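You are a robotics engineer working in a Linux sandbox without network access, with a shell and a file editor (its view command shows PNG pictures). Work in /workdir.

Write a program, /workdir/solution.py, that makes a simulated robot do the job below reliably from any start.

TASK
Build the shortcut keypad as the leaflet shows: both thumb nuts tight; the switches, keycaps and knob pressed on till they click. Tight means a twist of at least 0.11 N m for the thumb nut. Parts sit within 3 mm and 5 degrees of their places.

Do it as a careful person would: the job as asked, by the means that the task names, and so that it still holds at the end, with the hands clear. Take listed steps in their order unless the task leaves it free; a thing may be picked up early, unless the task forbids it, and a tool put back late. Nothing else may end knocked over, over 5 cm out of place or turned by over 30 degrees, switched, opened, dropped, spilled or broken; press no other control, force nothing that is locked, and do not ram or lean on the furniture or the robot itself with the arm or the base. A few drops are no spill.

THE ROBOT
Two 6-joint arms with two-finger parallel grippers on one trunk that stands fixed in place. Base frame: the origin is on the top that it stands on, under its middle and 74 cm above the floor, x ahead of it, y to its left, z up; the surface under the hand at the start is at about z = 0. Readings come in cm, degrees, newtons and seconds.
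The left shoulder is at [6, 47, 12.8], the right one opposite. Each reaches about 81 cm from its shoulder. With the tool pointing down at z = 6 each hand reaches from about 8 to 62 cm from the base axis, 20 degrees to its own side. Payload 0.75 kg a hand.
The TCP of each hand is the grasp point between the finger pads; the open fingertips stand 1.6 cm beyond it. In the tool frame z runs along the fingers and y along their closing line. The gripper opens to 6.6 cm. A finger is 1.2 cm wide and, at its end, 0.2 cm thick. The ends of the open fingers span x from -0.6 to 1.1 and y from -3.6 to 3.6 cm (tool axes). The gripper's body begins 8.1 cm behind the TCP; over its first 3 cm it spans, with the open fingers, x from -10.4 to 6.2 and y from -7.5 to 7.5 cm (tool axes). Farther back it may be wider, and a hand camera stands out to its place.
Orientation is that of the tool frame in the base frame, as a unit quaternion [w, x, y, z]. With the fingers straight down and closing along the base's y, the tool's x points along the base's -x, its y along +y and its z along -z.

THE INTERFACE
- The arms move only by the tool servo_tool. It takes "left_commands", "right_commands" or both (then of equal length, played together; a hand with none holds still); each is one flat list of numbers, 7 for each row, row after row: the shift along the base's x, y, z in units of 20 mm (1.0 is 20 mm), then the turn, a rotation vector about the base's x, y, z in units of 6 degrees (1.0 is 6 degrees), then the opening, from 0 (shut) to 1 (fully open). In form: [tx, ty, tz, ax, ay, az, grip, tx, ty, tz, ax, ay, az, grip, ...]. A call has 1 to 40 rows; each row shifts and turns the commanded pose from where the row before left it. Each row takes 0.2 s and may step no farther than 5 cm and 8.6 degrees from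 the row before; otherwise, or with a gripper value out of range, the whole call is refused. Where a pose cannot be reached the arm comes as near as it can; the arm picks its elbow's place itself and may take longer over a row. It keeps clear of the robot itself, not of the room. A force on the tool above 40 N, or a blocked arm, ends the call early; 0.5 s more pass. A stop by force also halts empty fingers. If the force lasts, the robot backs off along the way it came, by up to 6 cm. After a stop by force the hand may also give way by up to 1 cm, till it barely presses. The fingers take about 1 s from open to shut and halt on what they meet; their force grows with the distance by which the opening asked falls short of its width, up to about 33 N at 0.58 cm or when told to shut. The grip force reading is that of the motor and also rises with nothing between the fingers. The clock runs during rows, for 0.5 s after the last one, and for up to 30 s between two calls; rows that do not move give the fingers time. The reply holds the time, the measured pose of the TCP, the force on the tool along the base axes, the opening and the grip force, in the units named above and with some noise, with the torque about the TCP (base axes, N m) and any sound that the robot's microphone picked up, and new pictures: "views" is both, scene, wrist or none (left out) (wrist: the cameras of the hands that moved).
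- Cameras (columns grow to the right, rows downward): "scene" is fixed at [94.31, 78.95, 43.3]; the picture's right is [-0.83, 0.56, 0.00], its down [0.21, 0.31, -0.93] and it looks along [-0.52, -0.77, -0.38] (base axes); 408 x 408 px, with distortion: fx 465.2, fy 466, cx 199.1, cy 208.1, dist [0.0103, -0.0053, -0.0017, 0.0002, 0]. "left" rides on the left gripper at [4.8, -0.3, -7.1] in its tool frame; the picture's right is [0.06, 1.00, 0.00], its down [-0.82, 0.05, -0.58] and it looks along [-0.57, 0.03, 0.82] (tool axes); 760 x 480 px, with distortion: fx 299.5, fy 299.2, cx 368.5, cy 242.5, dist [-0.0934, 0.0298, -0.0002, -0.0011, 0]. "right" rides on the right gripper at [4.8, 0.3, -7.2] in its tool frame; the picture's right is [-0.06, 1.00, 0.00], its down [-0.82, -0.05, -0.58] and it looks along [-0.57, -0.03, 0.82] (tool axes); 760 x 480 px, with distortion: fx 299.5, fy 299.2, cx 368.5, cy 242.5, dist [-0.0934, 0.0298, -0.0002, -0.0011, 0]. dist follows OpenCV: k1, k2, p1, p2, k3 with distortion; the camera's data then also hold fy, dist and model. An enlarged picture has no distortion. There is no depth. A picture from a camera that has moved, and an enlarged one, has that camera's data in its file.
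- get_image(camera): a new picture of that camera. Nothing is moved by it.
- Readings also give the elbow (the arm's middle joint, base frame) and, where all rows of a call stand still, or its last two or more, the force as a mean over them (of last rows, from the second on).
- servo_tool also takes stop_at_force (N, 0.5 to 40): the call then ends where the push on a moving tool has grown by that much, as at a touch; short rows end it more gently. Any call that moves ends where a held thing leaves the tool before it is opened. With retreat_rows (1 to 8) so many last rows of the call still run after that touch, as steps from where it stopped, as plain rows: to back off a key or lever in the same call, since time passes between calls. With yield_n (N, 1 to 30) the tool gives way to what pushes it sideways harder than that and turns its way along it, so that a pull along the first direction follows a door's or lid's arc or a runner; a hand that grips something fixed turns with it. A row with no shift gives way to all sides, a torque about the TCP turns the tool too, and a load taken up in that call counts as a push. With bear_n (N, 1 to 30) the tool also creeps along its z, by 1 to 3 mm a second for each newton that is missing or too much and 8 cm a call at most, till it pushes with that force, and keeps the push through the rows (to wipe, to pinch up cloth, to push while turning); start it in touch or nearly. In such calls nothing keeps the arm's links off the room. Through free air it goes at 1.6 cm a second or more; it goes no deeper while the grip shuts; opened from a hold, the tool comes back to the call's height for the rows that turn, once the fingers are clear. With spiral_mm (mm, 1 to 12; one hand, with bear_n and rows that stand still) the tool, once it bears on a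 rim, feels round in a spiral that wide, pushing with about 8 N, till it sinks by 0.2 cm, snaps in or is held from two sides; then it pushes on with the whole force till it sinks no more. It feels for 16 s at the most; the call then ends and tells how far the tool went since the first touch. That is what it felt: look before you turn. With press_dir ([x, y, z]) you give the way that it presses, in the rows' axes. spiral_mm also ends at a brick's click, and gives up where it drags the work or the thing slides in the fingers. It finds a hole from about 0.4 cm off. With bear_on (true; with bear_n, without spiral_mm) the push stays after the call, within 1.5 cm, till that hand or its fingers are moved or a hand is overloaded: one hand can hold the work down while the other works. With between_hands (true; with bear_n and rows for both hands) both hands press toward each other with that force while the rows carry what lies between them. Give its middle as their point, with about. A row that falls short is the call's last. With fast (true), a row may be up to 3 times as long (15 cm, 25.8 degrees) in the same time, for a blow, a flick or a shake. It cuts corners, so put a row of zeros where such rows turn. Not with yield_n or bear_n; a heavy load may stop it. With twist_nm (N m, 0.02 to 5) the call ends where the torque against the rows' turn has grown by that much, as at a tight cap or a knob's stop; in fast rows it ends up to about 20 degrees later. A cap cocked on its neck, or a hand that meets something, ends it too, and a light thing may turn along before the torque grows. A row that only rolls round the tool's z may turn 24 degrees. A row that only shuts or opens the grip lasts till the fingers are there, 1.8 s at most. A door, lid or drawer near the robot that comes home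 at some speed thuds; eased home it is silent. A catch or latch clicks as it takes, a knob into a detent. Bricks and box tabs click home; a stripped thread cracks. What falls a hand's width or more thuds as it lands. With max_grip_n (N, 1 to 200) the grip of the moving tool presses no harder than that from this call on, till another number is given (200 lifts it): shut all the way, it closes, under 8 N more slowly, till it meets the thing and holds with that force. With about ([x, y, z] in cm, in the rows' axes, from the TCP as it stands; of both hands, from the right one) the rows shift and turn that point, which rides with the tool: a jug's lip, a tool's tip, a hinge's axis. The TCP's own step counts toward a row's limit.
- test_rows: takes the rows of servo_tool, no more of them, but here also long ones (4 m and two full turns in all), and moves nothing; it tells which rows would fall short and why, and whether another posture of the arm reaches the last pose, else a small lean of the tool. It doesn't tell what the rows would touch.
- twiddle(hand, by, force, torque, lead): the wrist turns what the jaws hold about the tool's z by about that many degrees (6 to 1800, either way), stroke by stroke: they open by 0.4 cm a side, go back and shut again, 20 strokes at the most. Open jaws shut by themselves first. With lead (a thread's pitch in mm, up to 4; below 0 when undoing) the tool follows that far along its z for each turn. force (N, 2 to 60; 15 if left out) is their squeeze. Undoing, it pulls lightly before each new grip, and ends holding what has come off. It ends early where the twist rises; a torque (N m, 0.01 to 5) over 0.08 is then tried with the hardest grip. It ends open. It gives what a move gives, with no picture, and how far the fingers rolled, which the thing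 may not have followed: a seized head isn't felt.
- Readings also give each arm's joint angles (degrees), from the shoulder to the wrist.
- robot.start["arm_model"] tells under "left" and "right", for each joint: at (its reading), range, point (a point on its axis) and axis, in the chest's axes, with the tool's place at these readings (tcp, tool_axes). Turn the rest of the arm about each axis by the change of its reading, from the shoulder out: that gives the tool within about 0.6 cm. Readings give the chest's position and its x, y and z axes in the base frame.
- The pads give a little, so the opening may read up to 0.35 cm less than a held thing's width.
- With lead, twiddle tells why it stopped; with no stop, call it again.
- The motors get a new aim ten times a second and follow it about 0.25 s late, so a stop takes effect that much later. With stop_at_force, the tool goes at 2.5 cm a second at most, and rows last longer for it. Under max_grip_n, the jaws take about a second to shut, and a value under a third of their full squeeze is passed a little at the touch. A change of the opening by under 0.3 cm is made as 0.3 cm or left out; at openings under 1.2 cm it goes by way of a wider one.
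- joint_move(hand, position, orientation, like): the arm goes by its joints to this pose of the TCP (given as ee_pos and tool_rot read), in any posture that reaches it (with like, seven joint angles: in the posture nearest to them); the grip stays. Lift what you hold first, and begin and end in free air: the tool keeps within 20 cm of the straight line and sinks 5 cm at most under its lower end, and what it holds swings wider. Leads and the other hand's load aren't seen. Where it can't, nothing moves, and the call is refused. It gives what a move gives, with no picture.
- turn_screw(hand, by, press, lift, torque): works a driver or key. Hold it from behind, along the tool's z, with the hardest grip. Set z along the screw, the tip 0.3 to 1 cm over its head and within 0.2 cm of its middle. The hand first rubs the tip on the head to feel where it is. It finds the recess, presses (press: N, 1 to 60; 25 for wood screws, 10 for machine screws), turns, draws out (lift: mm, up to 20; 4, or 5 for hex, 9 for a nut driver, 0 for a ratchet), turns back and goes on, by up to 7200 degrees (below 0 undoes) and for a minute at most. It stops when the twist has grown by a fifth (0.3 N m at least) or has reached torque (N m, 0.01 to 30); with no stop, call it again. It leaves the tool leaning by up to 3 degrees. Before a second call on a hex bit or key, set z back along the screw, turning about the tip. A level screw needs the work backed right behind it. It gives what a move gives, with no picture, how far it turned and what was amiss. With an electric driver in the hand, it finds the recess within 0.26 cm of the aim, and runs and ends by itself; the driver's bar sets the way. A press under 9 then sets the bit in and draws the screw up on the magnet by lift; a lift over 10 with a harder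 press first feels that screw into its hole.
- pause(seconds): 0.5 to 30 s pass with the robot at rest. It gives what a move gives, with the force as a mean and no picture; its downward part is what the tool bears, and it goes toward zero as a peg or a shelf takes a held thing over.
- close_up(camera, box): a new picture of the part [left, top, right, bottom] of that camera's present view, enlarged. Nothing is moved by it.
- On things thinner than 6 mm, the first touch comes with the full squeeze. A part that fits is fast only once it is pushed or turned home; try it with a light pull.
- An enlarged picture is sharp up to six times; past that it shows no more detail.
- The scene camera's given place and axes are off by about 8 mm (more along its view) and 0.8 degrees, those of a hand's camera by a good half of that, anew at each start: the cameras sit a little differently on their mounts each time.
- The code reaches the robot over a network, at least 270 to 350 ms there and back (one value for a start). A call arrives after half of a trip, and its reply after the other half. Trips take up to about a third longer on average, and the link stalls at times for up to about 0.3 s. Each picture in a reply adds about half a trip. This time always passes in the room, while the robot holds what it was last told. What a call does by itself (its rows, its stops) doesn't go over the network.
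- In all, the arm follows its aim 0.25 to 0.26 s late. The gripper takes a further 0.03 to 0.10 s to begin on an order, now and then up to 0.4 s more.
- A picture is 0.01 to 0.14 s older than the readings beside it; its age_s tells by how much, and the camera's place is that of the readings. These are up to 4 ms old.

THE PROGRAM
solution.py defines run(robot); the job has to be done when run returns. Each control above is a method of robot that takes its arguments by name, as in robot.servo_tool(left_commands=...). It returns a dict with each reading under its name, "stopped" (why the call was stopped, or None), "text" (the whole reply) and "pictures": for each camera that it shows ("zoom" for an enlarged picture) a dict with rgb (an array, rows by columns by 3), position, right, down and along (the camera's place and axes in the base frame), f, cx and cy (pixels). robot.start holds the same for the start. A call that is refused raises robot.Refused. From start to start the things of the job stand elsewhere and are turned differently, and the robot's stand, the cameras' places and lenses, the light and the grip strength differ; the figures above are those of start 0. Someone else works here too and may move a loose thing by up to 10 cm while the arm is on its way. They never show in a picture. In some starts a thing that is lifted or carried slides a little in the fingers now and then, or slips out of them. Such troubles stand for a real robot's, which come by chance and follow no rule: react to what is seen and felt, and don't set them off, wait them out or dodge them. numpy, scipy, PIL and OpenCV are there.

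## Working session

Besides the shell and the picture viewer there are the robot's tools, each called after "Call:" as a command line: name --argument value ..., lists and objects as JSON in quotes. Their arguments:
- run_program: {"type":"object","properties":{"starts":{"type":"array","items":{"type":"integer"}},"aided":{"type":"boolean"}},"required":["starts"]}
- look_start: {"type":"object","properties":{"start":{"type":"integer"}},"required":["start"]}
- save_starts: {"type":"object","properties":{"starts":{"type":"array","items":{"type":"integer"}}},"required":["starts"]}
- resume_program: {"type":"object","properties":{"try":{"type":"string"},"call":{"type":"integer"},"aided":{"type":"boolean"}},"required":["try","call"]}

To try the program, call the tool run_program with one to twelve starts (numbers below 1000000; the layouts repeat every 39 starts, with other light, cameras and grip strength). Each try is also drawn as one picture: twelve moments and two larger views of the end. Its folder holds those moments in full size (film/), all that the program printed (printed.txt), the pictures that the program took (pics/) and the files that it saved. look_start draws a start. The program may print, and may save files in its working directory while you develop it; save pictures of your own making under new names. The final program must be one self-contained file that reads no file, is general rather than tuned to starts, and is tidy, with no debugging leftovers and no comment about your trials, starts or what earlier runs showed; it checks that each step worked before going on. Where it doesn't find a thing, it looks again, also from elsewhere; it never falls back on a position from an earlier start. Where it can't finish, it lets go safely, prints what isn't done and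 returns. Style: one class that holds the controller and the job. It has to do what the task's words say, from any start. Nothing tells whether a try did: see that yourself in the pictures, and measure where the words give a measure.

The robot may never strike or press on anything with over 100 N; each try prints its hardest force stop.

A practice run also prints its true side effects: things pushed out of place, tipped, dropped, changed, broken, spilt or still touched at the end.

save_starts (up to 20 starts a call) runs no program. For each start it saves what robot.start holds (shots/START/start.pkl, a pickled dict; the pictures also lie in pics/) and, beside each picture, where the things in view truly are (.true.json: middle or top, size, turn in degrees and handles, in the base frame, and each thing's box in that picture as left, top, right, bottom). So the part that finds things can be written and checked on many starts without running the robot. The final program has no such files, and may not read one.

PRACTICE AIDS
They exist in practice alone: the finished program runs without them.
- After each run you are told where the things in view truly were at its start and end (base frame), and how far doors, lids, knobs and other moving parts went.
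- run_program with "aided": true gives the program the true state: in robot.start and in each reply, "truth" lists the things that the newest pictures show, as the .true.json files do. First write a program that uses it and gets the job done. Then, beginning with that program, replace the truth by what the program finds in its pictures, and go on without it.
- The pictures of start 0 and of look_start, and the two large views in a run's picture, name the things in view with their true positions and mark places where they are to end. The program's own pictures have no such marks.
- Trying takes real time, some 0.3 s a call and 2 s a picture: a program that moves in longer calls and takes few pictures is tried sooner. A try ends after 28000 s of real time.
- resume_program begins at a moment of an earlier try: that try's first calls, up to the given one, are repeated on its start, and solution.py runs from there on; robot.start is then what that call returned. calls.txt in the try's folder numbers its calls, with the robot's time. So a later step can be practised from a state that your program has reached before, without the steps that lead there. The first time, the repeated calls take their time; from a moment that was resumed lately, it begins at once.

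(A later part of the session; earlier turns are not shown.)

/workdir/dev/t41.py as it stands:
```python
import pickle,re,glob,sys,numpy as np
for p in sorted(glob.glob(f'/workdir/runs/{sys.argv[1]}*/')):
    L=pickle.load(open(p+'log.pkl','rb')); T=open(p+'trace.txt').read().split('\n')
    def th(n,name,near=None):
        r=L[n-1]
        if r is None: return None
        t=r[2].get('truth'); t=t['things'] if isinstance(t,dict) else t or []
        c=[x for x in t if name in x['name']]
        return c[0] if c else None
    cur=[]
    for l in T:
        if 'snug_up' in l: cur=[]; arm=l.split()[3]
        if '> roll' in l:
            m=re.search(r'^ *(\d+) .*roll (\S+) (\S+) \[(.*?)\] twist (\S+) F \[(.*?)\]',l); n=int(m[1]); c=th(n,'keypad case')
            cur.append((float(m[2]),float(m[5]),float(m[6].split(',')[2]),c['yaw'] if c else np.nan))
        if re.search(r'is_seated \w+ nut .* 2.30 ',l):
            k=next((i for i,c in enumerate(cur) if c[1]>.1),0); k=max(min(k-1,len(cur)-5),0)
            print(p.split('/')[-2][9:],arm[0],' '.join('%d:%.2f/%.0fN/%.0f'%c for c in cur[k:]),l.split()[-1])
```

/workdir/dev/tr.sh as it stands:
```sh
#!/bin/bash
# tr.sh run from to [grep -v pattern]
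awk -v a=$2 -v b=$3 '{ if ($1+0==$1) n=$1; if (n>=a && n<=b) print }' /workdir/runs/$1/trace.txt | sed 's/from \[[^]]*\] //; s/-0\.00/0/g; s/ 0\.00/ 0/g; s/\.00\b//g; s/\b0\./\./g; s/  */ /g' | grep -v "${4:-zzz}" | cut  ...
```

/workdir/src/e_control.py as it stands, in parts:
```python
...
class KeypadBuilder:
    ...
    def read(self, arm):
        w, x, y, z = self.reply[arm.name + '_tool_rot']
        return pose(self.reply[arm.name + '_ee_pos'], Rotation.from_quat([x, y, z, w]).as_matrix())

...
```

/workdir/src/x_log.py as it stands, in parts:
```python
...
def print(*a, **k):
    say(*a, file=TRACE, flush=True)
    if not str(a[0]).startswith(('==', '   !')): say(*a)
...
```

```bash
cd /workdir; python3 - <<'E'
import pickle,numpy as np
L=pickle.load(open('/workdir/runs/032_start21/log.pkl','rb'))
last=None
for n,(c,a,r) in enumerate([x[:3] for x in L],1):
    t=r.get('truth'); t=t['things'] if isinstance(t,dict) else t or []
    tr=[x for x in t if 'tray' in x['name'] and x['centre'][1]>0]
    if tr:
        k=(tuple(tr[0]['centre']),tr[0]['yaw'])
        if k!=last: print(n,c,k); last=k
E
W=200 dev/tr.sh 032_start21 585 604 "level" | head -40
```

```text
7 servo_tool ((48.5, 18.8, 0.6), 87.0)
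120 servo_tool ((47.9, 18.8, 0.6), 87.0)
278 servo_tool ((47.6, 21.2, 0.6), 79.0)
442 servo_tool ((47.7, 21.5, 0.6), 79.0)
 585 1106.2 clasp switch 1.45 F [2.2, -2.7, 7.0]
 586 1108.6 > mv l [45.52 14.46 7.12 0 0 77.98] err [-.08 .05 .21 -.22 -.15 -.03] F [-3.3, 2.3, -2.7] sp 6.1 load z 5.24
 587 1108.6 . held switch True share .89 n 203 moved [.02 .02 -.07 .21 -1.11 -.12] at [45.38 14.28 5.17 .87 -.23 78.27] true [45.3, 14.4, 5.9] 79.0 0 d [.08 -.12]
 588 1112.4 > mv l [32.13 3.36 8.16 -1.09 -.10 87.78] err [-.10 .04 -.07 -.05 -.06 -.32] F [-1.5, 3.8, -1.8] sp 6.4 load z 5.93
 589 1112.4 . held switch True share .77 n 63 moved [.01 0 -.05 .07 .06 -.04] at [32.01 3.14 5.88 -.11 .01 87.74] true [32.0, 3.3, 6.8] 88.0 1 d [.01 -.16]
 589 1112.4 . fit case+plate+jaws [32.03 1.36 -.07 .06 -.01 87.96] share .98 n 93 true [32.0, 1.5, 1.6] 89.0 0 d [.03 -.14]
 590 1115.2 > mv l [32.11 3.41 5.56 -1.03 -.17 87.67] err [.06 -.13 0 -.09 -.22 .11] F [4.4, -7.1, .3] sp 5.0 load z 3.36
 591 1115.2 . held switch True share .59 n 58 moved [-.01 0 .01 .09 .31 -.12] at [32.16 3.01 3.36 -.39 -.12 87.95] true [32.2, 3.1, 4.1] 89.0 1 d [-.04 -.09]
 591 1115.2 . fit case+plate+jaws [31.99 1.37 .07 .13 0 87.84] share .96 n 87 true [32.0, 1.5, 1.6] 89.0 0 d [-.01 -.13]
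 591 1115.2 lower_on left [1.80 0 0 0 0 0]
 593 1119.9 > st l [32.07 3.42 4.86 -.72 -.27 87.67] True (-1.5 1.0 1.3 -.3) (-.2 -.1 -.1 -.1) F [.3, .6, -1.9] sp 4.4
 594 1122.0 > mv l [32.07 3.42 4.01 -.72 -.27 87.67] err [-.03 -.15 .33 -.45 -.21 -.21] F [1.0, -3.4, 13.4] sp 3.9 load z 2.13
 595 1124.0 > mv l [32.07 3.42 3.73 -.72 -.27 87.67] err [-.02 -.17 .60 -.45 -.21 -.13] F [-1.6, -1.1, 14.0] sp 3.7 load z 2.12
 596 1126.0 > mv l [32.08 3.53 3.43 -.72 -.27 87.67] err [-.01 -.30 .89 -.77 -.20 -.13] F [1.2, -1.8, 17.1] sp 3.5 load z 2.11
 596 1126.0 release left 2.50
 598 1130.0 > mv l [32.08 3.23 6.82 -1.50 -.47 87.54] err [.05 -.22 -.05 -.24 -.07 .17] F [4.7, -8.8, 1.6] sp 5.8
 599 1130.0 . fit switch [32.19 3.17 1.80 .01 -.05 87.96] share .30 n 29 true [32.0, 4.1, 3.0] 126.0 0 d [.19 -.93]
Setback with the key switch: the key switch is not where it was expected.
 599 1130.0 recover
 600 1133.1 > mv l [32.13 3.01 10 -1.74 -.54 87.71] err [-.02 -.21 .32 -.24 -.24 .01] F [-4.8, 8.3, -2.4] sp 5.9
 600 1133.1 bring_case 3
 600 1133.1 press_on switch 1.80
 600 1133.1 find_part left switch
 601 1136.3 > mv l [32.06 .80 16.39 -20 0 90] err [-.13 0 .26 -.07 -.09 .08] F [-1.6, 2.6, -2.4] sp 6.5
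 602 1136.3 . fit switch [31.83 -4.01 2.21 -.02 .06 87.69] share .96 n 41 true [31.9, -3.9, 2.5] 88.0 0 d [-.07 -.11]
 602 1136.3 . fit switch [23.55 9.17 2.30 -.03 -.01 40.85] share .35 n 12 true [32.0, 4.1, 3.0] 126.0 0 d [-8.45 5.07]
 602 1136.3 . fit switch [31.90 -1.66 2.25 .01 .05 86.93] share .92 n 28 true [31.9, -1.5, 2.5] 88.0 0 d [0 -.16]
 602 1136.3 . fit switch [31.97 .69 2.22 .05 .04 88.51] share .96 n 33 true [32.0, .9, 2.5] 89.0 0 d [-.03 -.21]
 602 1136.3 . fit switch [32 3.90 2.28 .02 -.01 118.67] share .67 n 28 true [32.0, 4.1, 3.0] 126.0 0 d [0 -.20]
 602 1136.3 . fit switch [31.75 9.58 2.30 .01 0 49.06] share .75 n 4 true [32.0, 4.1, 3.0] 126.0 0 d [-.25 5.48]
 602 1136.3 spot_part view switch [32.06 2.94 2.30] 15 -> [32 3.90 2.30 0 0 118.67]
 602 1136.3 choose_grasp left switch [32 3.90 2.30 0 0 118.67] ([32.06 3.16 1.82 0 0 87.84],[32.06 3.16 6 0 0 87.84]) -> ([32 3.90 2.30 0 0 118.67],[-.33 0 2.15 0 0 180])
 602 1136.3 pick left switch [32 3.90 2.30 0 0 118.67] [-.33 0 2.15 0 0 180]
 603 1143.4 > mv l [32.16 3.61 9.45 0 0 -61.33] err [-.14 .11 -.19 .33 .30 .02] F [-.8, 1.1, -.7] sp 6.0
 604 1143.4 . fit case+plate+jaws [32.04 1.41 -.07 .15 -.30 87.83] share 1 n 149 true [32.0, 1.5, 1.6] 89.0 0 d [.04 -.09]
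 604 1143.4 . fit switch [32.06 3.94 2.27 .01 .04 124.42] share .58 n 48 true [32.0, 4.1, 3.0] 126.0 0 d [.06 -.16]
```

```bash
cd /workdir; python3 - <<'E'
import glob,re,numpy as np
D={}
for p in sorted(glob.glob('/workdir/runs/03[12]*/')):
    T=open(p+'trace.txt').read().split('\n'); on=False
    for i,l in enumerate(T):
        if ' pick ' in l: held=l.split()[4]; on=False
        if ' lower_on ' in l: on=True
        if ' release ' in l or 'recover' in l: on=False
        if on and '> mv' in l and '> st' in T[i-1] and 'load z' in l:
            D.setdefault('cap' if held in ('red','yellow','green','blue') else held,[]).append(float(l.split('load z')[1]))
for k,v in D.items():
    h,e=np.histogram(v,np.arange(1.6,3.9,.05)); print(k,' '.join('%.2f:%d'%(a,b) for a,b in zip(e,h) if b))
E
W=200 dev/tr.sh 032_start21 112 122 "level" | head -30;  W=200 dev/tr.sh 032_start21 240 280 "level\|roll" | head -70
```

```text
board 2.30:1 2.35:1 2.40:1 2.45:5 2.50:4 2.55:4 2.60:3 2.65:3 2.80:2 2.90:1 3.05:1 3.10:1 3.15:1
plate 2.40:1 2.45:3 2.50:7 2.55:4 2.60:4 2.65:5 2.70:3 2.75:1 2.80:2 2.85:1 2.90:3 2.95:1 3.00:10 3.05:19 3.10:10 3.15:1 3.45:4 3.50:5 3.55:1
nut 2.60:1 2.70:1 2.75:1 2.80:2 2.85:11 2.90:21 2.95:8 3.00:3 3.05:4 3.10:2 3.15:3 3.20:5 3.25:7 3.30:3 3.40:1
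switch 1.70:1 1.80:1 1.85:13 1.90:31 1.95:17 2.05:2 2.10:13 2.15:12 2.20:17 2.25:4 2.30:7
cap 3.00:7 3.05:28 3.10:30 3.15:8 3.20:1 3.25:2 3.30:6 3.35:3
knob 2.80:1 2.90:2 2.95:2 3.00:7 3.05:5 3.10:1 3.20:1 3.35:2 3.40:6 3.45:8 3.50:6 3.55:4 3.60:4 3.70:1
 112 252.8 . fit tray [48.42 18.60 .05 -.36 -.07 86.73] share .99 n 169 true [48.5, 18.8, .6] 87.0 0 d [-.08 -.20]
 112 252.8 . fit nut [53.22 11.40 .42 -.01 -.02 86.73] share 1 n 26 true [53.3, 11.6, 1.1] 87.0 0 d [-.08 -.20]
 112 252.8 . fit nut [53.61 17.88 .43 .01 -.01 86.73] share 1 n 21 true [53.6, 18.0, 1.1] 87.0 0 d [.01 -.12]
 112 252.8 . fit nut [47.90 16.11 .45 -.01 .01 86.73] share .46 n 12 true [53.6, 18.0, 1.1] 87.0 0 d [-5.70 -1.89]
 112 252.8 . fit nut [48.20 20.63 .43 .01 .01 86.73] share .42 n 11 true [53.6, 18.0, 1.1] 87.0 0 d [-5.40 2.63]
 112 252.8 . fit nut [48.22 26.50 .46 0 -.01 86.73] share .42 n 11 true [53.6, 18.0, 1.1] 87.0 0 d [-5.38 8.50]
 112 252.8 . fit nut [47.58 11.70 .43 -.02 .01 86.73] share .50 n 13 true [53.3, 11.6, 1.1] 87.0 0 d [-5.72 .10]
 112 252.8 . fit nut [35.48 32.65 .44 0 -.01 86.73] share .35 n 9 true [53.6, 18.0, 1.1] 87.0 0 d [-18.12 14.65]
 112 252.8 spot_part view nut [48.40 18.70 .45] 22 -> [53.60 17.87 .45 0 0 86.73]
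 112 252.8 choose_grasp left nut [53.60 17.87 .45 0 0 86.73] ([39.70 3.45 3 0 0 87.77],[39.70 3.45 6 0 0 87.77]) -> ([53.60 17.87 .45 0 0 86.73],[.66 0 1.88 0 12 0])
 112 252.8 pick left nut [53.60 17.87 .45 0 0 86.73] [.66 0 1.88 0 12 0]
 113 256.6 > mv l [53.64 18.53 7.33 -11.98 .68 86.73] err [.03 .17 -.05 .10 .24 .28] F [-11.3, 5.2, -3.4] sp 3.8
 114 256.6 . fit tray [48.44 18.68 .04 -.09 .06 86.65] share .81 n 70 true [48.5, 18.8, .6] 87.0 0 d [-.06 -.12]
 114 256.6 . fit nut [53.61 17.92 .42 .03 .01 86.73] share 1 n 26 true [53.6, 18.0, 1.1] 87.0 0 d [.01 -.08]
 115 256.6 . fit nut [53.58 17.99 .35 .04 .02 86.73] share .91 n 136 true [53.6, 18.0, 1.1] 87.0 0 d [-.02 -.01]
 116 260.2 > mv l [53.62 18.64 4.23 -11.98 .68 86.73] err [-.20 -.04 -.15 -.05 .23 -.05] F [-6.1, 3.2, -1.1] sp 4.6
 117 260.2 . fit nut [53.60 17.94 .35 .01 .02 86.73] share .96 n 25 true [53.6, 18.0, 1.1] 87.0 0 d [0 -.06]
 118 260.2 . fit nut [53.57 17.99 .27 .03 .01 86.73] share .90 n 138 true [53.6, 18.0, 1.1] 87.0 0 d [-.03 -.01]
 119 263.5 > mv l [53.61 18.65 2.15 -11.98 .68 86.73] err [.09 .04 -.09 -.22 .10 .21] F [1.4, -1.0, 7.7] sp 5.0
 119 263.5 > st l [53.61 18.65 2.15 -11.98 .68 86.73] True F [1.4, -1.0, 7.7] sp 5.0
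 120 264.9 clasp nut 2.38 F [-4.8, 2.0, 5.8]
 121 267.3 > mv l [53.61 18.65 6.65 -11.98 .68 86.73] err [.01 .14 -.90 .37 .63 .06] F [13.4, -5.8, -.5] sp 4.0 load z 3.93
 122 267.3 . held nut True share 1 n 111 moved [-.04 .01 .18 -.06 -.43 0] at [53.55 18.05 4.11 1.02 .61 86.56] true [53.6, 18.2, 4.7] 86.0 2 d [-.05 -.15]
 241 475.1 > mv l [38.65 4.20 7.91 -.35 -.05 -27.14] err [-.02 .11 -.11 .05 .22 -.36] F [2.7, -3.2, -.2] sp 3.5
 242 475.1 . fit case+plate [38.99 -4.55 -.09 -.19 .01 89.42] share .05 n 8 true [34.0, -3.5, 1.6] 57.0 0 d [4.99 -1.05]
 243 475.1 . fit nut [38.30 3.83 2.35 .41 -.86 89.08] share 1 n 159 true [38.3, 4.0, 3.0] 42.0 0 d [0 -.17]
 243 475.1 is_seated left nut [8.60 .50 0 0 0 0] 2.30 -> False
Setback with the thumb nut: the thumb nut is not down on the plate.
 243 475.1 recover
 244 478.4 > mv l [38.63 4.31 10 -.30 .17 -27.50] err [-.03 .08 .07 -.25 -.06 0] F [-2.1, 2.2, -2.2] sp 2.9
 245 483.8 > mv l [42.33 36 16.60 0 0 0] err [-.10 .08 .80 -.41 -.71 -.07] F [.7, -.7, .9] sp 14.5
 246 487.8 > mv r [36.48 -11.79 16.60 0 0 70] err [.09 .04 -.15 -.09 .19 .30] F [-.3, .5, -.2] sp 7.0
 247 487.8 . fit case+plate [34.16 -4.28 -.05 .41 2.55 54.88] share .87 n 255 true [34.0, -3.5, 1.6] 57.0 0 d [.16 -.78]
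 247 487.8 . fit case+plate [31.39 -8.24 .10 .31 2.69 54.91] share .67 n 201 true [34.0, -3.5, 1.6] 57.0 0 d [-2.61 -4.74]
 247 487.8 . fit case+plate [35.51 -2.36 -.08 .22 2.77 54.95] share .64 n 170 true [34.0, -3.5, 1.6] 57.0 0 d [1.51 1.14]
 247 487.8 . fit case+plate [34.16 -4.28 -.05 .41 2.49 54.87] share .88 n 257 true [34.0, -3.5, 1.6] 57.0 0 d [.16 -.78]
 247 487.8 find_large right case .. [39.10 -4.58 0 0 0 89.08] 70 -> [34.88 -4.40 0 0 0 54.87]
 247 487.8 bring_case 1
 247 487.8 screw_on (8.60,.50)
 248 496.5 > mv r [42.33 -36 16.60 0 0 0] err [-.06 .01 .02 -.31 -.03 .01] F [1.4, -.3, -1.0] sp 14.5
 248 496.5 stroke_for left (8.60,.50) -> (97.18,300)
 249 501.7 > mv l [39.41 3 8.10 0 0 97.18] err [-.07 .01 -.39 .20 .10 -.25] F [-7.7, 9.7, -2.4] sp 2.0
 250 501.7 . fit case+plate+nut [33.98 -3.61 -.08 .02 .01 56.36] share .92 n 254 true [34.0, -3.5, 1.6] 57.0 0 d [-.02 -.11]
 251 503.6 stroke_for left (8.60,.50) -> (96.83,300)
 252 503.6 . fit case+plate+nut [33.95 -3.61 .04 .28 .26 56.28] share .96 n 267 true [34.0, -3.5, 1.6] 57.0 0 d [-.05 -.11]
 254 508.6 > st l [38.33 3.86 4.50 0 0 96.83] True (.0 -.0 -5.1 .2) (.1 .3 -1.2 -.2) F [2.8, -3.4, .4] sp 4.1
 255 510.3 clasp nut 2.34 F [4.6, -5.7, 1.5]
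 256 512.4 > mv l [38.33 3.89 4.18 .29 .10 96.68] err [0 0 .19 -.08 -.09 0] F [1.6, -3.3, 10.0] sp 4.1
 256 512.4 snug_up left (8.60,.50) 300
 257 514.4 > mv l [38.33 3.89 3.82 .22 .02 96.68] err [.01 0 .55 -.24 -.09 .16] F [.4, -1.4, 13.4] sp 4.2
 260 519.3 > mv l [38.35 4.01 7.97 .06 -.25 82.17] err [-.12 .08 -.03 .10 .24 0] F [-5.1, 7.6, -3.0] sp 3.4
 261 519.3 . fit case+plate [33.99 -3.62 0 -.04 .10 55.92] share .97 n 116 true [34.0, -3.5, 1.6] 56.0 0 d [-.01 -.12]
 262 519.3 . fit nut [38.39 3.76 2.38 .15 -.67 55.92] share .99 n 157 true [38.3, 4.0, 3.0] 29.0 0 d [.09 -.24]
 262 519.3 is_seated left nut [8.60 .50 0 0 0 0] 2.30 -> True
== state 262 before nut 4 t 519.3
 262 519.3 bring_case 2
 262 519.3 shift_case left [3.31 0 2.12 0 18 0] (10, 4, 4) .30
 263 526.2 > mv l [35.86 -.87 10.12 -14.91 10.09 55.92] err [.09 .03 -.01 .12 -.06 .13] F [5.6, -7.3, 1.6] sp 2.7
 264 526.2 . fit case+plate+jaws [33.95 -3.59 -.15 .58 .25 56.08] share 1 n 233 true [34.0, -3.5, 1.6] 56.0 0 d [-.05 -.09]
 265 529.3 > mv l [35.84 -.95 6.12 -14.94 10.04 56.08] err [-.07 .12 .10 -.13 -.01 -.21] F [.2, -.1, -1.0] sp 3.7
 266 529.3 . fit case+plate+jaws [33.96 -3.63 -.02 -.06 -.01 56.03] share 1 n 233 true [34.0, -3.5, 1.6] 56.0 0 d [-.04 -.13]
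 267 532.1 > st l [35.81 -.87 4.32 -14.93 10.06 56.03] True (1.0 -1.3 -1.1 .1) F [2.7, -4.0, -.8] sp 4.1
 268 534.3 > st l [35.81 -.87 2.12 -14.93 10.06 56.03] True (-.3 .5 1.4 -.0) F [.3, -.1, .3] sp 4.5
 269 535.9 clasp case 5.35 F [4.6, -5.3, 1.3]
 269 535.9 > st l [35.75 -.78 2.56 -15.01 9.94 55.87] True F [4.6, -5.3, 1.3] sp 4.6
 270 538.6 > mv l [33.72 -1.50 2.56 -17.76 2.95 79.97] err [.12 -.02 -.24 .18 -.16 -.47] F [5.4, -6.4, -.1] sp 5.4 load z .05
 271 541.4 > mv l [32.04 4.59 2.56 -18 .60 87.47] err [-.17 -.06 -.12 .12 .33 -.07] F [.1, -.8, -3.7] sp 2.9 load z .17
 271 541.4 > st l [32.04 4.59 2.46 -18 .60 87.47] True F [.1, -.8, -3.7] sp 2.8
 272 543.4 > mv l [32.04 4.59 2.16 -18 .60 87.47] err [-.12 -.03 .24 -.06 0 -.10] F [.3, -3.4, 9.1] sp 2.6 load z .14
 272 543.4 release left 6
 274 548.2 > mv l [31.90 4.54 8.40 -18.12 .73 87.28] err [.11 -.08 .37 -.27 -.18 .36] F [1.4, -1.4, .2] sp 6.7
 275 548.2 . fit case+plate+jaws [31.86 1.09 .16 -.38 .29 87.84] share 1 n 235 true [31.9, 1.3, 1.6] 89.0 0 d [-.04 -.21]
 275 548.2 screw_on (-8.60,.50)
 275 548.2 start_nut (-8.60,.50) None
 275 548.2 find_part left nut
 276 553.5 > mv l [48.40 16.56 16.39 -20 0 90] err [-.16 -.04 .09 .06 .11 -.20] F [-6.6, 3.4, -4.0] sp 5.9
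 277 553.5 . fit tray [47.80 21.24 .04 .46 -.69 79.15] share .98 n 155 true [47.9, 18.8, .6] 87.0 0 d [-.10 2.44]
 277 553.5 . fit nut [51.41 13.24 .42 -.02 -.02 79.15] share 1 n 26 true [51.4, 13.4, 1.1] 79.0 0 d [.01 -.16]
 277 553.5 . fit nut [45.57 14.26 .44 -.01 .01 79.15] share .58 n 15 true [51.4, 13.4, 1.1] 79.0 0 d [-5.83 .86]
 277 553.5 . fit nut [48.63 28.09 .44 0 .02 79.15] share .46 n 12 true [51.4, 13.4, 1.1] 79.0 0 d [-2.77 14.69]
 277 553.5 . fit nut [47.39 23.96 .49 -.02 -.01 79.15] share .50 n 13 true [51.4, 13.4, 1.1] 79.0 0 d [-4.01 10.56]
 277 553.5 . fit nut [46.71 18.19 .43 .01 .01 79.15] share .46 n 12 true [51.4, 13.4, 1.1] 79.0 0 d [-4.69 4.79]
 277 553.5 . fit nut [35.41 39.06 .37 .01 .01 79.15] share .35 n 9 true [31.6, 9.9, 3.0] 62.0 0 d [3.81 29.16]
 277 553.5 spot_part view nut [47.60 21.11 .45] 22 -> [51.40 13.24 .45 0 0 79.15]
 277 553.5 choose_grasp left nut [51.40 13.24 .45 0 0 79.15] ([31.08 -7.42 3 0 0 87.84],[31.08 -7.42 6 0 0 87.84]) -> ([51.40 13.24 .45 0 0 79.15],[.98 0 1.78 0 25 0])
 277 553.5 pick left nut [51.40 13.24 .45 0 0 79.15] [.98 0 1.78 0 25 0]
 278 557.1 > mv l [51.59 14.20 7.23 -24.55 4.70 79.15] err [-.08 .28 -.15 .19 -.10 .18] F [-4.7, 2.3, -1.9] sp 4.7
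 279 557.1 . fit tray [47.54 21.16 -.05 .09 -.11 78.95] share .93 n 105 true [47.6, 21.2, .6] 79.0 0 d [-.06 -.04]
 279 557.1 . fit nut [51.31 13.25 .43 0 0 79.15] share 1 n 24 true [51.4, 13.4, 1.1] 79.0 0 d [-.09 -.15]
 280 557.1 . fit nut [51.28 13.28 .42 -.03 -.03 79.15] share 1 n 144 true [51.4, 13.4, 1.1] 79.0 0 d [-.12 -.12]
```

```bash
cd /workdir; python3 - <<'E'
import glob,re,pickle,numpy as np
for p in sorted(glob.glob('/workdir/runs/03[12]*/')):
    T=open(p+'trace.txt').read().split('\n'); on=False; L=pickle.load(open(p+'log.pkl','rb'))
    for i,l in enumerate(T):
        if ' pick ' in l: held=l.split()[4]; on=False; tilt=l.split('[')[2].split()[4]
        if ' lower_on ' in l: on=True; seat=np.array(l.split('[')[1].split()[:2],float)
        if ' release ' in l or 'recover' in l: on=False
        if on and held=='switch' and '> mv' in l and '> st' in T[i-1] and 'load z' in l:
            z=float(l.split('load z')[1])
            if 2.0<z<2.2:
                n=int(l.split()[0]); o=''
                t=L[n-1][2].get('truth'); t=t['things'] if isinstance(t,dict) else t or []
                c=[x for x in t if 'keypad case' in x['name']][0]; y=np.radians(c['yaw']); R=np.array([[np.cos(y),np.sin(y)],[-np.sin(y),np.cos(y)]])
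                d,k=min([(R@(np.array(x['centre'][:2])-c['centre'][:2])-seat,x) for x in t if 'key switch' in x['name']],key=lambda a:np.linalg.norm(a[0]))
                print(p.split('/')[-2][:3],p.split('/')[-2][9:],n,tilt[:2],'d',d.round(2),'zc',k['centre'][2],'tilt',k['tilt'],'dyaw',(k['yaw']-c['yaw']+45)%90-45,[(x.split('load z')[1],re.search(r'F \[.*?, .*?, (.*?)\]',x)[1]) for x in T[i:i+3] if 'load z' in x and '> mv' in x])
E
python3 dev/t41.py 032
```

```text
031 14 551 -0 d [ 0.   -0.01] zc 2.9 tilt 0 dyaw 0.0 [(' 2.14', '20.0'), (' 1.90', '9.8')]
031 2 468 -0 d [-0.1  -0.01] zc 2.9 tilt 1 dyaw 0.0 [(' 2.16', '6.0'), (' 2.13', '9.3'), (' 2.13', '11.3')]
031 27 474 -0 d [-0.03 -0.06] zc 2.9 tilt 1 dyaw 0.0 [(' 2.12', '12.9'), (' 1.88', '8.2')]
031 27 501 -0 d [-0.1  -0.18] zc 2.9 tilt 1 dyaw 0.0 [(' 2.15', '15.0'), (' 2.15', '12.7'), (' 2.14', '17.0')]
031 3 514 12 d [-0.04 -0.06] zc 2.9 tilt 0 dyaw 0.0 [(' 2.15', '11.2'), (' 2.14', '13.3'), (' 2.14', '15.6')]
031 8 549 -0 d [-0.1   0.01] zc 2.8 tilt 11 dyaw 0.0 [(' 2.10', '5.1'), (' 1.99', '9.3'), (' 1.92', '10.7')]
031 8 579 -0 d [-0.1   0.07] zc 2.9 tilt 1 dyaw 0.0 [(' 2.18', '12.2'), (' 3.23', '-1.8')]
032 10 490 12 d [-0.01 -0.07] zc 2.9 tilt 1 dyaw 0.0 [(' 2.15', '12.9'), (' 2.14', '13.9'), (' 2.11', '16.9')]
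032 10 529 12 d [-0.11 -0.07] zc 2.9 tilt 1 dyaw 0.0 [(' 2.17', '9.8'), (' 3.20', '-2.7')]
032 11 434 -0 d [-0.02 -0.03] zc 2.9 tilt 0 dyaw 0.0 [(' 2.14', '11.0'), (' 2.14', '12.2'), (' 2.13', '18.6')]
032 11 468 12 d [-0.12 -0.13] zc 3.0 tilt 3 dyaw 0.0 [(' 2.12', '14.1'), (' 2.12', '15.4'), (' 2.09', '17.9')]
032 15 576 -0 d [0.11 0.03] zc 2.9 tilt 1 dyaw 0.0 [(' 2.18', '9.6'), (' 3.33', '-1.2')]
032 16 590 12 d [-0.1   0.07] zc 2.9 tilt 2 dyaw -1.0 [(' 2.19', '19.2'), (' 3.25', '-0.3')]
032 16 596 12 d [0.   0.07] zc 2.9 tilt 1 dyaw 0.0 [(' 2.18', '20.4'), (' 3.24', '-1.2')]
032 17 517 -0 d [ 0. -0.] zc 2.9 tilt 0 dyaw 0.0 [(' 2.13', '11.6'), (' 2.12', '10.1')]
032 18 653 -0 d [ 0.01 -0.02] zc 2.9 tilt 0 dyaw 0.0 [(' 2.11', '12.3'), (' 2.11', '17.2'), (' 2.10', '20.7')]
032 19 585 12 d [-0.1  -0.09] zc 2.9 tilt 1 dyaw 0.0 [(' 2.14', '11.1'), (' 2.12', '16.9'), (' 2.11', '18.6')]
032 21 459 12 d [-0.    0.11] zc 2.9 tilt 1 dyaw -1.0 [(' 2.19', '7.5'), (' 3.21', '0.2')]
032 21 518 12 d [ 0.   -0.05] zc 2.9 tilt 1 dyaw 0.0 [(' 2.17', '11.0'), (' 3.09', '-1.6')]
032 21 594 -0 d [-0.2   0.03] zc 3.0 tilt 1 dyaw -1.0 [(' 2.13', '13.4'), (' 2.12', '14.0'), (' 2.11', '17.1')]
032 21 625 -0 d [0.1  0.03] zc 2.9 tilt 0 dyaw -1.0 [(' 2.17', '4.3'), (' 3.07', '-0.8')]
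032 5 430 12 d [-0.1  -0.05] zc 2.9 tilt 0 dyaw 0.0 [(' 2.19', '13.2'), (' 2.90', '0.2')]
032 5 434 12 d [ 0.   -0.05] zc 2.9 tilt 0 dyaw 0.0 [(' 2.16', '13.5'), (' 2.16', '15.3'), (' 2.15', '12.3')]
032 7 565 -0 d [0.   0.02] zc 2.9 tilt 0 dyaw 0.0 [(' 2.10', '8.4'), (' 1.87', '10.5')]
032 9 457 -0 d [-0.11 -0.01] zc 2.9 tilt 1 dyaw 0.0 [(' 2.15', '12.7'), (' 2.14', '10.5'), (' 2.13', '16.8')]
032 9 495 -0 d [-0.01 -0.04] zc 2.9 tilt 1 dyaw 0.0 [(' 2.15', '11.7'), (' 2.13', '17.2'), (' 2.14', '20.7')]
10 l 15:0.03/12N/85 15:0.03/10N/85 15:0.17/11N/85 4:0.18/14N/85 4:0.30/10N/85 True
10 r 15:0.07/15N/85 15:-0.02/8N/85 15:0.13/6N/85 15:0.21/8N/85 4:0.28/6N/85 True
11 l 15:0.07/5N/92 15:0.11/7N/92 15:0.07/6N/87 15:0.27/8N/80 4:0.28/8N/80 True
11 l 15:0.03/6N/95 15:0.11/7N/95 15:0.16/6N/95 4:0.03/6N/95 15:0.29/10N/95 True
15 l 15:0.04/10N/82 15:0.11/10N/82 15:0.14/10N/77 4:0.10/7N/73 15:0.34/11N/68 False
15 l 15:0.26/10N/68 4:0.22/12N/68 True
15 r 15:0.07/11N/95 15:0.15/8N/95 4:0.22/8N/95 4:0.22/8N/95 4:0.24/8N/95 4:0.29/8N/95 True
16 l 15:0.07/5N/79 15:0.06/5N/79 15:0.18/6N/79 4:0.27/11N/79 4:0.26/9N/79 True
16 r 15:0.10/16N/77 15:0.17/17N/77 4:0.19/11N/77 4:0.22/12N/77 4:0.25/11N/77 True
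17 l 15:0.06/10N/92 15:0.15/8N/92 4:0.19/10N/91 4:0.20/11N/87 4:0.12/6N/83 15:0.26/9N/73 4:0.36/8N/73 False
17 l 15:-0.06/12N/73 15:0.35/11N/73 True
17 r 15:0.03/10N/89 15:0.02/8N/89 15:0.16/8N/89 4:0.23/7N/89 4:0.24/6N/89 True
18 l 15:0.07/13N/99 15:0.17/9N/99 4:0.24/12N/98 4:0.20/7N/98 4:0.13/6N/98 15:0.21/8N/92 4:0.15/8N/92 4:0.10/8N/88 15:0.28/9N/75 True
18 r 15:0.07/12N/97 15:0.15/10N/97 4:0.10/12N/97 15:0.23/6N/97 4:0.28/10N/97 True
19 l 15:0.19/10N/89 4:0.24/11N/89 4:0.24/12N/89 True
19 r 15:0.02/10N/87 15:0.10/10N/87 15:0.04/10N/87 15:0.04/9N/87 15:0.05/11N/87 15:0.10/11N/87 15:0.26/15N/87 4:0.29/11N/87 True
21 l 15:0.04/7N/90 15:0.12/8N/90 15:0.10/7N/83 15:0.07/7N/68 15:0.14/5N/60 4:0.02/5N/61 15:0.27/4N/57 False
21 l 15:0.42/6N/56 True
21 r 15:0.04/16N/88 15:0.11/17N/88 15:-0.00/17N/88 15:0.09/12N/88 15:0.01/8N/88 15:0.06/11N/88 15:0.08/8N/89 15:0.03/11N/89 15:0.10/10N/89 15:0.01/7N/89 15:0.05/10N/89 15:0.14/8N/89 4:0.18/7N/89 4:0.20/8N/89 4:0.26/7N/89 4:0.28/6N/89 True
4 l 15:0.10/14N/92 15:0.15/4N/86 4:0.11/7N/84 15:0.14/6N/69 4:0.29/4N/69 True
4 r 15:0.07/14N/83 15:0.16/14N/83 4:0.16/11N/83 4:0.15/10N/83 4:0.21/10N/83 4:0.32/8N/83 True
5 l 15:0.05/10N/89 15:0.07/11N/89 15:0.15/13N/89 4:0.13/14N/89 15:0.30/15N/89 True
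5 r 15:0.02/17N/89 15:0.03/7N/89 15:0.10/8N/89 15:0.24/10N/89 4:0.32/10N/89 True
7 l 15:0.10/9N/101 15:0.08/7N/98 15:0.15/9N/84 4:0.25/9N/84 4:0.29/9N/84 True
7 r 15:0.05/11N/92 15:0.03/12N/92 15:0.13/11N/92 15:0.22/10N/92 4:0.28/14N/92 True
9 l 15:0.07/10N/97 15:0.12/9N/97 15:0.14/7N/90 4:0.09/12N/86 15:0.31/9N/81 False
9 l 15:0.43/11N/81 True
9 l 15:0.05/5N/93 15:0.15/6N/93 4:0.16/12N/93 4:0.21/11N/93 4:0.22/10N/93 4:0.28/13N/93 True
```

```bash
cd /workdir; python3 dev/t41.py 031 | cut -c1-250 | grep -v "^5 \|^7 "; W=220 dev/tr.sh 032_start21 222 243 "level"
```

```text
13 l 15:0.08/9N/77 15:0.14/8N/72 4:0.18/6N/70 4:0.21/8N/67 4:0.30/9N/67 True
13 r 15:0.18/11N/69 4:0.25/11N/69 4:0.37/13N/69 True
14 l 15:0.02/8N/81 15:0.11/8N/81 15:0.17/6N/80 4:0.21/4N/77 4:0.14/7N/74 4:0.18/9N/70 4:0.20/12N/69 4:0.27/11N/69 True
14 r 15:0.04/5N/63 15:0.08/9N/63 15:0.18/5N/63 4:0.21/5N/63 4:0.28/6N/63 True
16 l 15:-0.00/4N/79 15:-0.00/3N/79 15:0.11/2N/79 15:0.20/0N/79 4:0.29/1N/77 True
16 r 15:0.04/6N/92 15:0.12/8N/92 15:0.06/6N/92 15:0.21/6N/89 4:0.27/6N/88 True
2 l 15:0.04/5N/98 15:0.16/13N/98 4:0.23/14N/98 4:0.11/4N/95 15:0.21/6N/81 4:0.25/8N/81 4:0.29/5N/81 True
2 l 15:0.02/6N/93 15:0.05/5N/93 15:0.18/7N/93 4:0.25/6N/93 4:0.33/7N/92 True
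20 l 15:0.06/7N/104 15:0.10/7N/104 15:0.18/3N/100 4:0.22/4N/99 4:0.27/4N/97 False
20 l 15:0.30/4N/88 True
20 r 15:0.06/8N/85 15:0.19/5N/85 4:0.21/8N/85 4:0.19/7N/85 4:0.34/6N/85 True
27 l 15:0.09/10N/91 15:0.04/9N/91 15:0.08/11N/91 15:0.10/8N/86 15:0.34/6N/79 True
27 r 15:0.08/8N/83 15:0.24/14N/83 4:0.30/14N/83 True
3 l 15:0.02/7N/81 15:0.06/5N/80 15:0.15/5N/74 4:0.02/9N/74 15:0.28/4N/74 True
3 r 15:0.15/12N/77 4:0.19/10N/77 4:0.19/11N/77 4:0.24/7N/77 4:0.34/7N/77 True
4 l 15:0.04/7N/102 15:0.13/7N/102 15:0.13/7N/93 15:0.11/5N/82 15:0.25/7N/69 4:0.31/5N/69 True
4 r 15:0.16/8N/75 4:0.22/7N/75 4:0.34/6N/75 True
6 l 15:-0.01/12N/100 15:0.13/3N/100 4:0.06/12N/96 15:0.07/2N/89 15:0.21/9N/76 4:0.25/9N/76 False
6 l 15:0.32/4N/76 True
6 r 15:0.10/8N/88 15:0.02/10N/88 15:0.07/8N/88 15:-0.03/8N/88 15:0.08/8N/88 15:0.01/9N/88 15:0.02/8N/88 15:0.01/8N/88 15:0.04/7N/88 15:0.05/5N/88 15:0.06/6N/88 15:0.01/3N/88 15:0.01/2N/88 15:0.06/2N/88 15:0.21/3N/88 4:0.26/9N/88 True
8 l 15:0.04/6N/94 15:0.19/6N/94 4:0.21/9N/94 4:0.28/8N/94 True
8 r 15:0.04/6N/91 15:0.17/9N/90 4:0.14/3N/90 4:0.24/2N/90 4:0.24/3N/90 True
 222 445.9 stroke_for left (8.60,.50) -> (97.29,300)
 223 447.9 > mv l [38.59 4.04 4.90 -.66 -.69 157.43] err [-.01 .05 .09 .02 .11 -.34] F [5.3, -6.8, 1.2] sp 4.4
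 224 451.4 > roll -300 -299.4 [38.62 4.07 4.80 -.73 -.77 96.37] twist 02 F [.5, -.8, -1.7] op 3.63 {(8.6, .5): np.float64(2094.2)}
 225 451.4 . fit case+plate+nut [39.10 -4.58 .01 0 -.01 89.08] share .99 n 122 true [39.3, -4.4, 1.6] 90.0 0 d [-.20 -.18]
 227 455.9 > st l [38.73 4.11 4.50 0 0 97.29] True (-1.1 -1.6 2.2 -.1) (-.2 -.2 .1 -.2) F [-2.5, 1.7, -2.4] sp 4.1
 228 457.6 clasp nut 2.38 F [-4.5, 4.4, .0]
 229 459.6 > mv l [38.71 4.11 4.34 -.34 -.34 97.10] err [.01 0 .18 0 0 0] F [3.5, -4.0, 11.3] sp 4.3
 229 459.6 snug_up left (8.60,.50) 300
 230 461.6 > mv l [38.72 4.11 3.97 -.34 -.34 97.10] err [0 0 .55 -.39 -.27 .08] F [3.9, -6.7, 15.1] sp 4.4
 231 462.6 > roll 15 14.3 [38.74 4.11 4.51 -.82 -.71 82.75] twist .072 F [-.3, .6, 8.8] op 2.38 {(8.6, .5): np.float64(2094.2)}
 232 463.6 > roll 15 15.0 [38.75 4.10 4.51 -.77 -.70 67.87] twist .011 F [-3.0, 6.3, 8.5] op 2.38 {(8.6, .5): np.float64(2108.5)}
 233 464.8 > roll 15 15.4 [38.76 4.09 4.51 -.84 -.78 52.41] twist .041 F [1.5, -1.1, 7.4] op 2.38 {(8.6, .5): np.float64(2123.5)}
 234 465.8 > roll 15 14.3 [38.79 4.08 4.51 -.85 -.74 38.12] twist .124 F [1.9, -2.1, 8.2] op 2.38 {(8.6, .5): np.float64(2138.9)}
 235 466.8 > roll 15 15.1 [38.71 3.95 4.50 -1.23 -.68 23.01] twist .102 F [.8, -2.6, 7.3] op 2.38 {(8.6, .5): np.float64(2153.2000000000003)}
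 236 467.8 > roll 15 15.2 [38.56 3.81 4.48 -1.37 -.65 7.74] twist .068 F [-.4, -3.1, 7.1] op 2.38 {(8.6, .5): np.float64(2168.3)}
 237 469.0 > roll 15 14.7 [38.55 3.79 4.44 -1.39 -.52 -6.94] twist .142 F [-6.6, 5.7, 4.6] op 2.34 {(8.6, .5): np.float64(2183.5)}
 238 470.0 > roll 4 4.8 [38.55 3.78 4.43 -1.37 -.60 -11.89] twist .024 F [-2.3, -1.0, 5.2] op 2.28 {(8.6, .5): np.float64(2198.2)}
 239 471.0 > roll 15 13.8 [38.45 3.73 4.40 -1.37 -.51 -25.71] twist .270 F [-6.8, 3.5, 4.0] op 2.24 {(8.6, .5): np.float64(2203.0)}
 241 475.1 > mv l [38.65 4.20 7.91 -.35 -.05 -27.14] err [-.02 .11 -.11 .05 .22 -.36] F [2.7, -3.2, -.2] sp 3.5
 242 475.1 . fit case+plate [38.99 -4.55 -.09 -.19 .01 89.42] share .05 n 8 true [34.0, -3.5, 1.6] 57.0 0 d [4.99 -1.05]
 243 475.1 . fit nut [38.30 3.83 2.35 .41 -.86 89.08] share 1 n 159 true [38.3, 4.0, 3.0] 42.0 0 d [0 -.17]
 243 475.1 is_seated left nut [8.60 .50 0 0 0 0] 2.30 -> False
Setback with the thumb nut: the thumb nut is not down on the plate.
 243 475.1 recover
```

```bash
cd /workdir; cat > dev/t52.py <<'E'
import glob,re,pickle,numpy as np,sys
for p in sorted(glob.glob('/workdir/runs/%s*/'%sys.argv[1])):
    T=open(p+'trace.txt').read().split('\n'); L=pickle.load(open(p+'log.pkl','rb')); rows=[]; on=False
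    def case(n):
        t=L[n-1][2].get('truth'); t=t['things'] if isinstance(t,dict) else t or []
        c=[x for x in t if 'keypad case' in x['name']]; return c[0] if c else None
    for i,l in enumerate(T):
        if 'snug_up' in l:
            arm=l.split()[3]; end=np.sign(float(l.split('(')[1].split(',')[0])); on=True; rows=[]
            g=np.array(T[i-1].split('[')[1].split(']')[0].split(),float); t0=g[3:5]; p0=g[:2]; sp=T[i-1].split('sp')[-1]
        if on and '> roll' in l and float(l.split()[4])>0:
            g=np.array(l.split('[')[1].split(']')[0].split(),float); n=int(l.split()[0]); c=case(n)
            y=np.radians(c['yaw']); far=-end*np.array([np.cos(y),np.sin(y)])
            lift=lambda t: t[0]*far[1]-t[1]*far[0]
            F=np.array(l.split('F [')[1].split(']')[0].split(','),float)
            rows.append('%.2f L%.1f a%d c%d t%d'%(float(l.split('twist')[1].split()[0]),lift(g[3:5]),(g[5]-c['yaw'])%180,c['yaw'],c['tilt']))
        if on and ('is_seated' in l):
            print(p.split('/')[-2][9:],arm[0],int(end),'sp',sp,'L0 %.1f'%lift(t0),' | '.join(rows[-6:])); on=False
E
python3 dev/t52.py 032
```

```text
10 l 1 sp  4.9 L0 0.2 0.08 L0.4 a2 c85 t0 | 0.03 L0.4 a167 c85 t0 | 0.03 L0.4 a152 c85 t0 | 0.17 L0.5 a137 c85 t0 | 0.18 L0.6 a133 c85 t0 | 0.30 L0.7 a130 c85 t0
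10 r -1 sp  5.3 L0 0.3 0.10 L0.5 a103 c85 t0 | 0.07 L0.8 a88 c85 t0 | -0.02 L0.8 a73 c85 t0 | 0.13 L1.0 a58 c85 t0 | 0.21 L1.1 a43 c85 t0 | 0.28 L1.0 a39 c85 t0
11 l 1 sp  4.5 L0 0.4 0.08 L0.8 a156 c92 t0 | 0.07 L0.9 a141 c92 t1 | 0.11 L1.0 a126 c92 t1 | 0.07 L1.0 a117 c87 t1 | 0.27 L1.3 a109 c80 t1 | 0.28 L1.4 a105 c80 t1
11 l -1 sp  3.1 L0 -0.4 0.07 L-0.9 a89 c95 t0 | 0.03 L-1.0 a74 c95 t0 | 0.11 L-1.0 a59 c95 t0 | 0.16 L-1.0 a44 c95 t0 | 0.03 L-0.9 a39 c95 t0 | 0.29 L-1.0 a26 c95 t0
15 l 1 sp  5.4 L0 0.3 0.02 L0.9 a174 c82 t0 | 0.04 L1.0 a159 c82 t0 | 0.11 L1.0 a144 c82 t0 | 0.14 L1.0 a134 c77 t0 | 0.10 L1.2 a134 c73 t0 | 0.34 L1.2 a125 c68 t0
15 l 1 sp  5.4 L0 -0.1 0.26 L0.3 a24 c68 t0 | 0.22 L0.3 a19 c68 t0
15 r -1 sp  2.8 L0 -0.1 0.07 L0.3 a65 c95 t0 | 0.15 L0.3 a49 c95 t0 | 0.22 L0.3 a45 c95 t0 | 0.22 L0.3 a42 c95 t0 | 0.24 L0.4 a38 c95 t0 | 0.29 L0.4 a34 c95 t0
16 l 1 sp  2.6 L0 0.5 0.06 L1.6 a64 c79 t0 | 0.07 L1.5 a49 c79 t0 | 0.06 L1.3 a33 c79 t0 | 0.18 L1.4 a19 c79 t0 | 0.27 L1.4 a15 c79 t0 | 0.26 L1.4 a11 c79 t0
16 r -1 sp  2.7 L0 0.5 -0.02 L0.5 a35 c77 t0 | 0.10 L0.4 a21 c77 t0 | 0.17 L0.6 a6 c77 t0 | 0.19 L0.6 a2 c77 t0 | 0.22 L0.6 a178 c77 t0 | 0.25 L0.5 a174 c77 t0
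17 l 1 sp  5.3 L0 0.2 0.15 L1.1 a130 c92 t1 | 0.19 L1.1 a127 c91 t0 | 0.20 L1.1 a127 c87 t0 | 0.12 L1.2 a127 c83 t0 | 0.26 L1.3 a122 c73 t1 | 0.36 L1.3 a118 c73 t0
17 l 1 sp  5.3 L0 0.2 -0.06 L0.9 a13 c73 t0 | 0.35 L1.0 a179 c73 t0
17 r -1 sp  2.1 L0 0.3 0.01 L1.0 a97 c89 t0 | 0.03 L1.0 a82 c89 t0 | 0.02 L0.9 a67 c89 t0 | 0.16 L0.8 a52 c89 t0 | 0.23 L0.8 a48 c89 t0 | 0.24 L0.8 a44 c89 t0
18 l 1 sp  5.4 L0 0.1 0.20 L1.0 a115 c98 t0 | 0.13 L0.9 a112 c98 t0 | 0.21 L1.1 a103 c92 t0 | 0.15 L1.2 a99 c92 t0 | 0.10 L1.1 a98 c88 t0 | 0.28 L1.0 a97 c75 t0
18 r -1 sp  5.1 L0 0.1 0.04 L0.4 a63 c97 t0 | 0.07 L0.3 a48 c97 t0 | 0.15 L0.4 a33 c97 t0 | 0.10 L0.4 a29 c97 t0 | 0.23 L0.5 a14 c97 t0 | 0.28 L0.4 a10 c97 t0
19 l 1 sp  3.0 L0 0.4 0.19 L1.0 a171 c89 t0 | 0.24 L1.1 a168 c89 t0 | 0.24 L1.2 a164 c89 t0
19 r -1 sp  2.1 L0 0.7 0.04 L1.2 a122 c87 t0 | 0.04 L1.1 a107 c87 t0 | 0.05 L1.1 a92 c87 t0 | 0.10 L1.1 a77 c87 t0 | 0.26 L1.0 a63 c87 t0 | 0.29 L1.1 a58 c87 t0
21 l 1 sp  4.3 L0 0.1 0.12 L0.8 a128 c90 t1 | 0.10 L1.1 a120 c83 t0 | 0.07 L1.0 a119 c68 t0 | 0.14 L0.9 a113 c60 t0 | 0.02 L0.9 a107 c61 t0 | 0.27 L0.9 a97 c57 t0
21 l 1 sp  4.1 L0 -0.2 0.42 L0.0 a27 c56 t0
21 r -1 sp  2.4 L0 0.4 0.05 L0.8 a83 c89 t0 | 0.14 L1.0 a68 c89 t0 | 0.18 L0.9 a64 c89 t0 | 0.20 L0.9 a61 c89 t0 | 0.26 L0.9 a57 c89 t0 | 0.28 L0.8 a53 c89 t0
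4 l 1 sp  3.5 L0 0.2 0.04 L0.8 a156 c92 t0 | 0.10 L1.0 a141 c92 t0 | 0.15 L1.2 a132 c86 t0 | 0.11 L1.2 a130 c84 t0 | 0.14 L1.3 a130 c69 t1 | 0.29 L1.3 a126 c69 t1
4 r -1 sp  2.4 L0 0.2 0.07 L0.6 a150 c83 t0 | 0.16 L0.6 a135 c83 t0 | 0.16 L0.6 a131 c83 t0 | 0.15 L0.7 a127 c83 t0 | 0.21 L0.6 a123 c83 t0 | 0.32 L0.5 a119 c83 t0
5 l 1 sp  5.3 L0 0.1 0.05 L0.1 a179 c89 t0 | 0.05 L0.1 a164 c89 t0 | 0.07 L0.2 a149 c89 t0 | 0.15 L0.3 a135 c89 t0 | 0.13 L0.4 a130 c89 t0 | 0.30 L0.5 a116 c89 t0
5 r -1 sp  4.6 L0 0.2 0.05 L0.4 a99 c89 t0 | 0.02 L0.5 a84 c89 t0 | 0.03 L0.5 a69 c89 t0 | 0.10 L0.5 a54 c89 t0 | 0.24 L0.6 a40 c89 t0 | 0.32 L0.4 a36 c89 t0
7 l 1 sp  3.3 L0 0.4 0.09 L1.5 a176 c101 t0 | 0.10 L1.5 a162 c101 t0 | 0.08 L1.5 a149 c98 t0 | 0.15 L1.7 a149 c84 t0 | 0.25 L1.5 a145 c84 t0 | 0.29 L1.6 a141 c84 t0
7 r -1 sp  2.4 L0 0.3 -0.00 L1.0 a64 c92 t0 | 0.05 L1.0 a49 c92 t0 | 0.03 L0.9 a34 c92 t0 | 0.13 L0.9 a19 c92 t0 | 0.22 L0.9 a5 c92 t0 | 0.28 L1.0 a1 c92 t0
9 l 1 sp  5.4 L0 0.6 0.04 L1.5 a147 c97 t0 | 0.07 L1.6 a132 c97 t0 | 0.12 L1.7 a117 c97 t1 | 0.14 L1.9 a109 c90 t1 | 0.09 L2.1 a109 c86 t2 | 0.31 L2.2 a99 c81 t2
9 l 1 sp  5.3 L0 0.2 0.43 L0.8 a179 c81 t0
9 l -1 sp  2.3 L0 -0.1 0.05 L-1.2 a56 c93 t0 | 0.15 L-1.2 a41 c93 t0 | 0.16 L-1.3 a37 c93 t0 | 0.21 L-1.3 a33 c93 t0 | 0.22 L-1.3 a29 c93 t0 | 0.28 L-1.3 a25 c93 t0
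```

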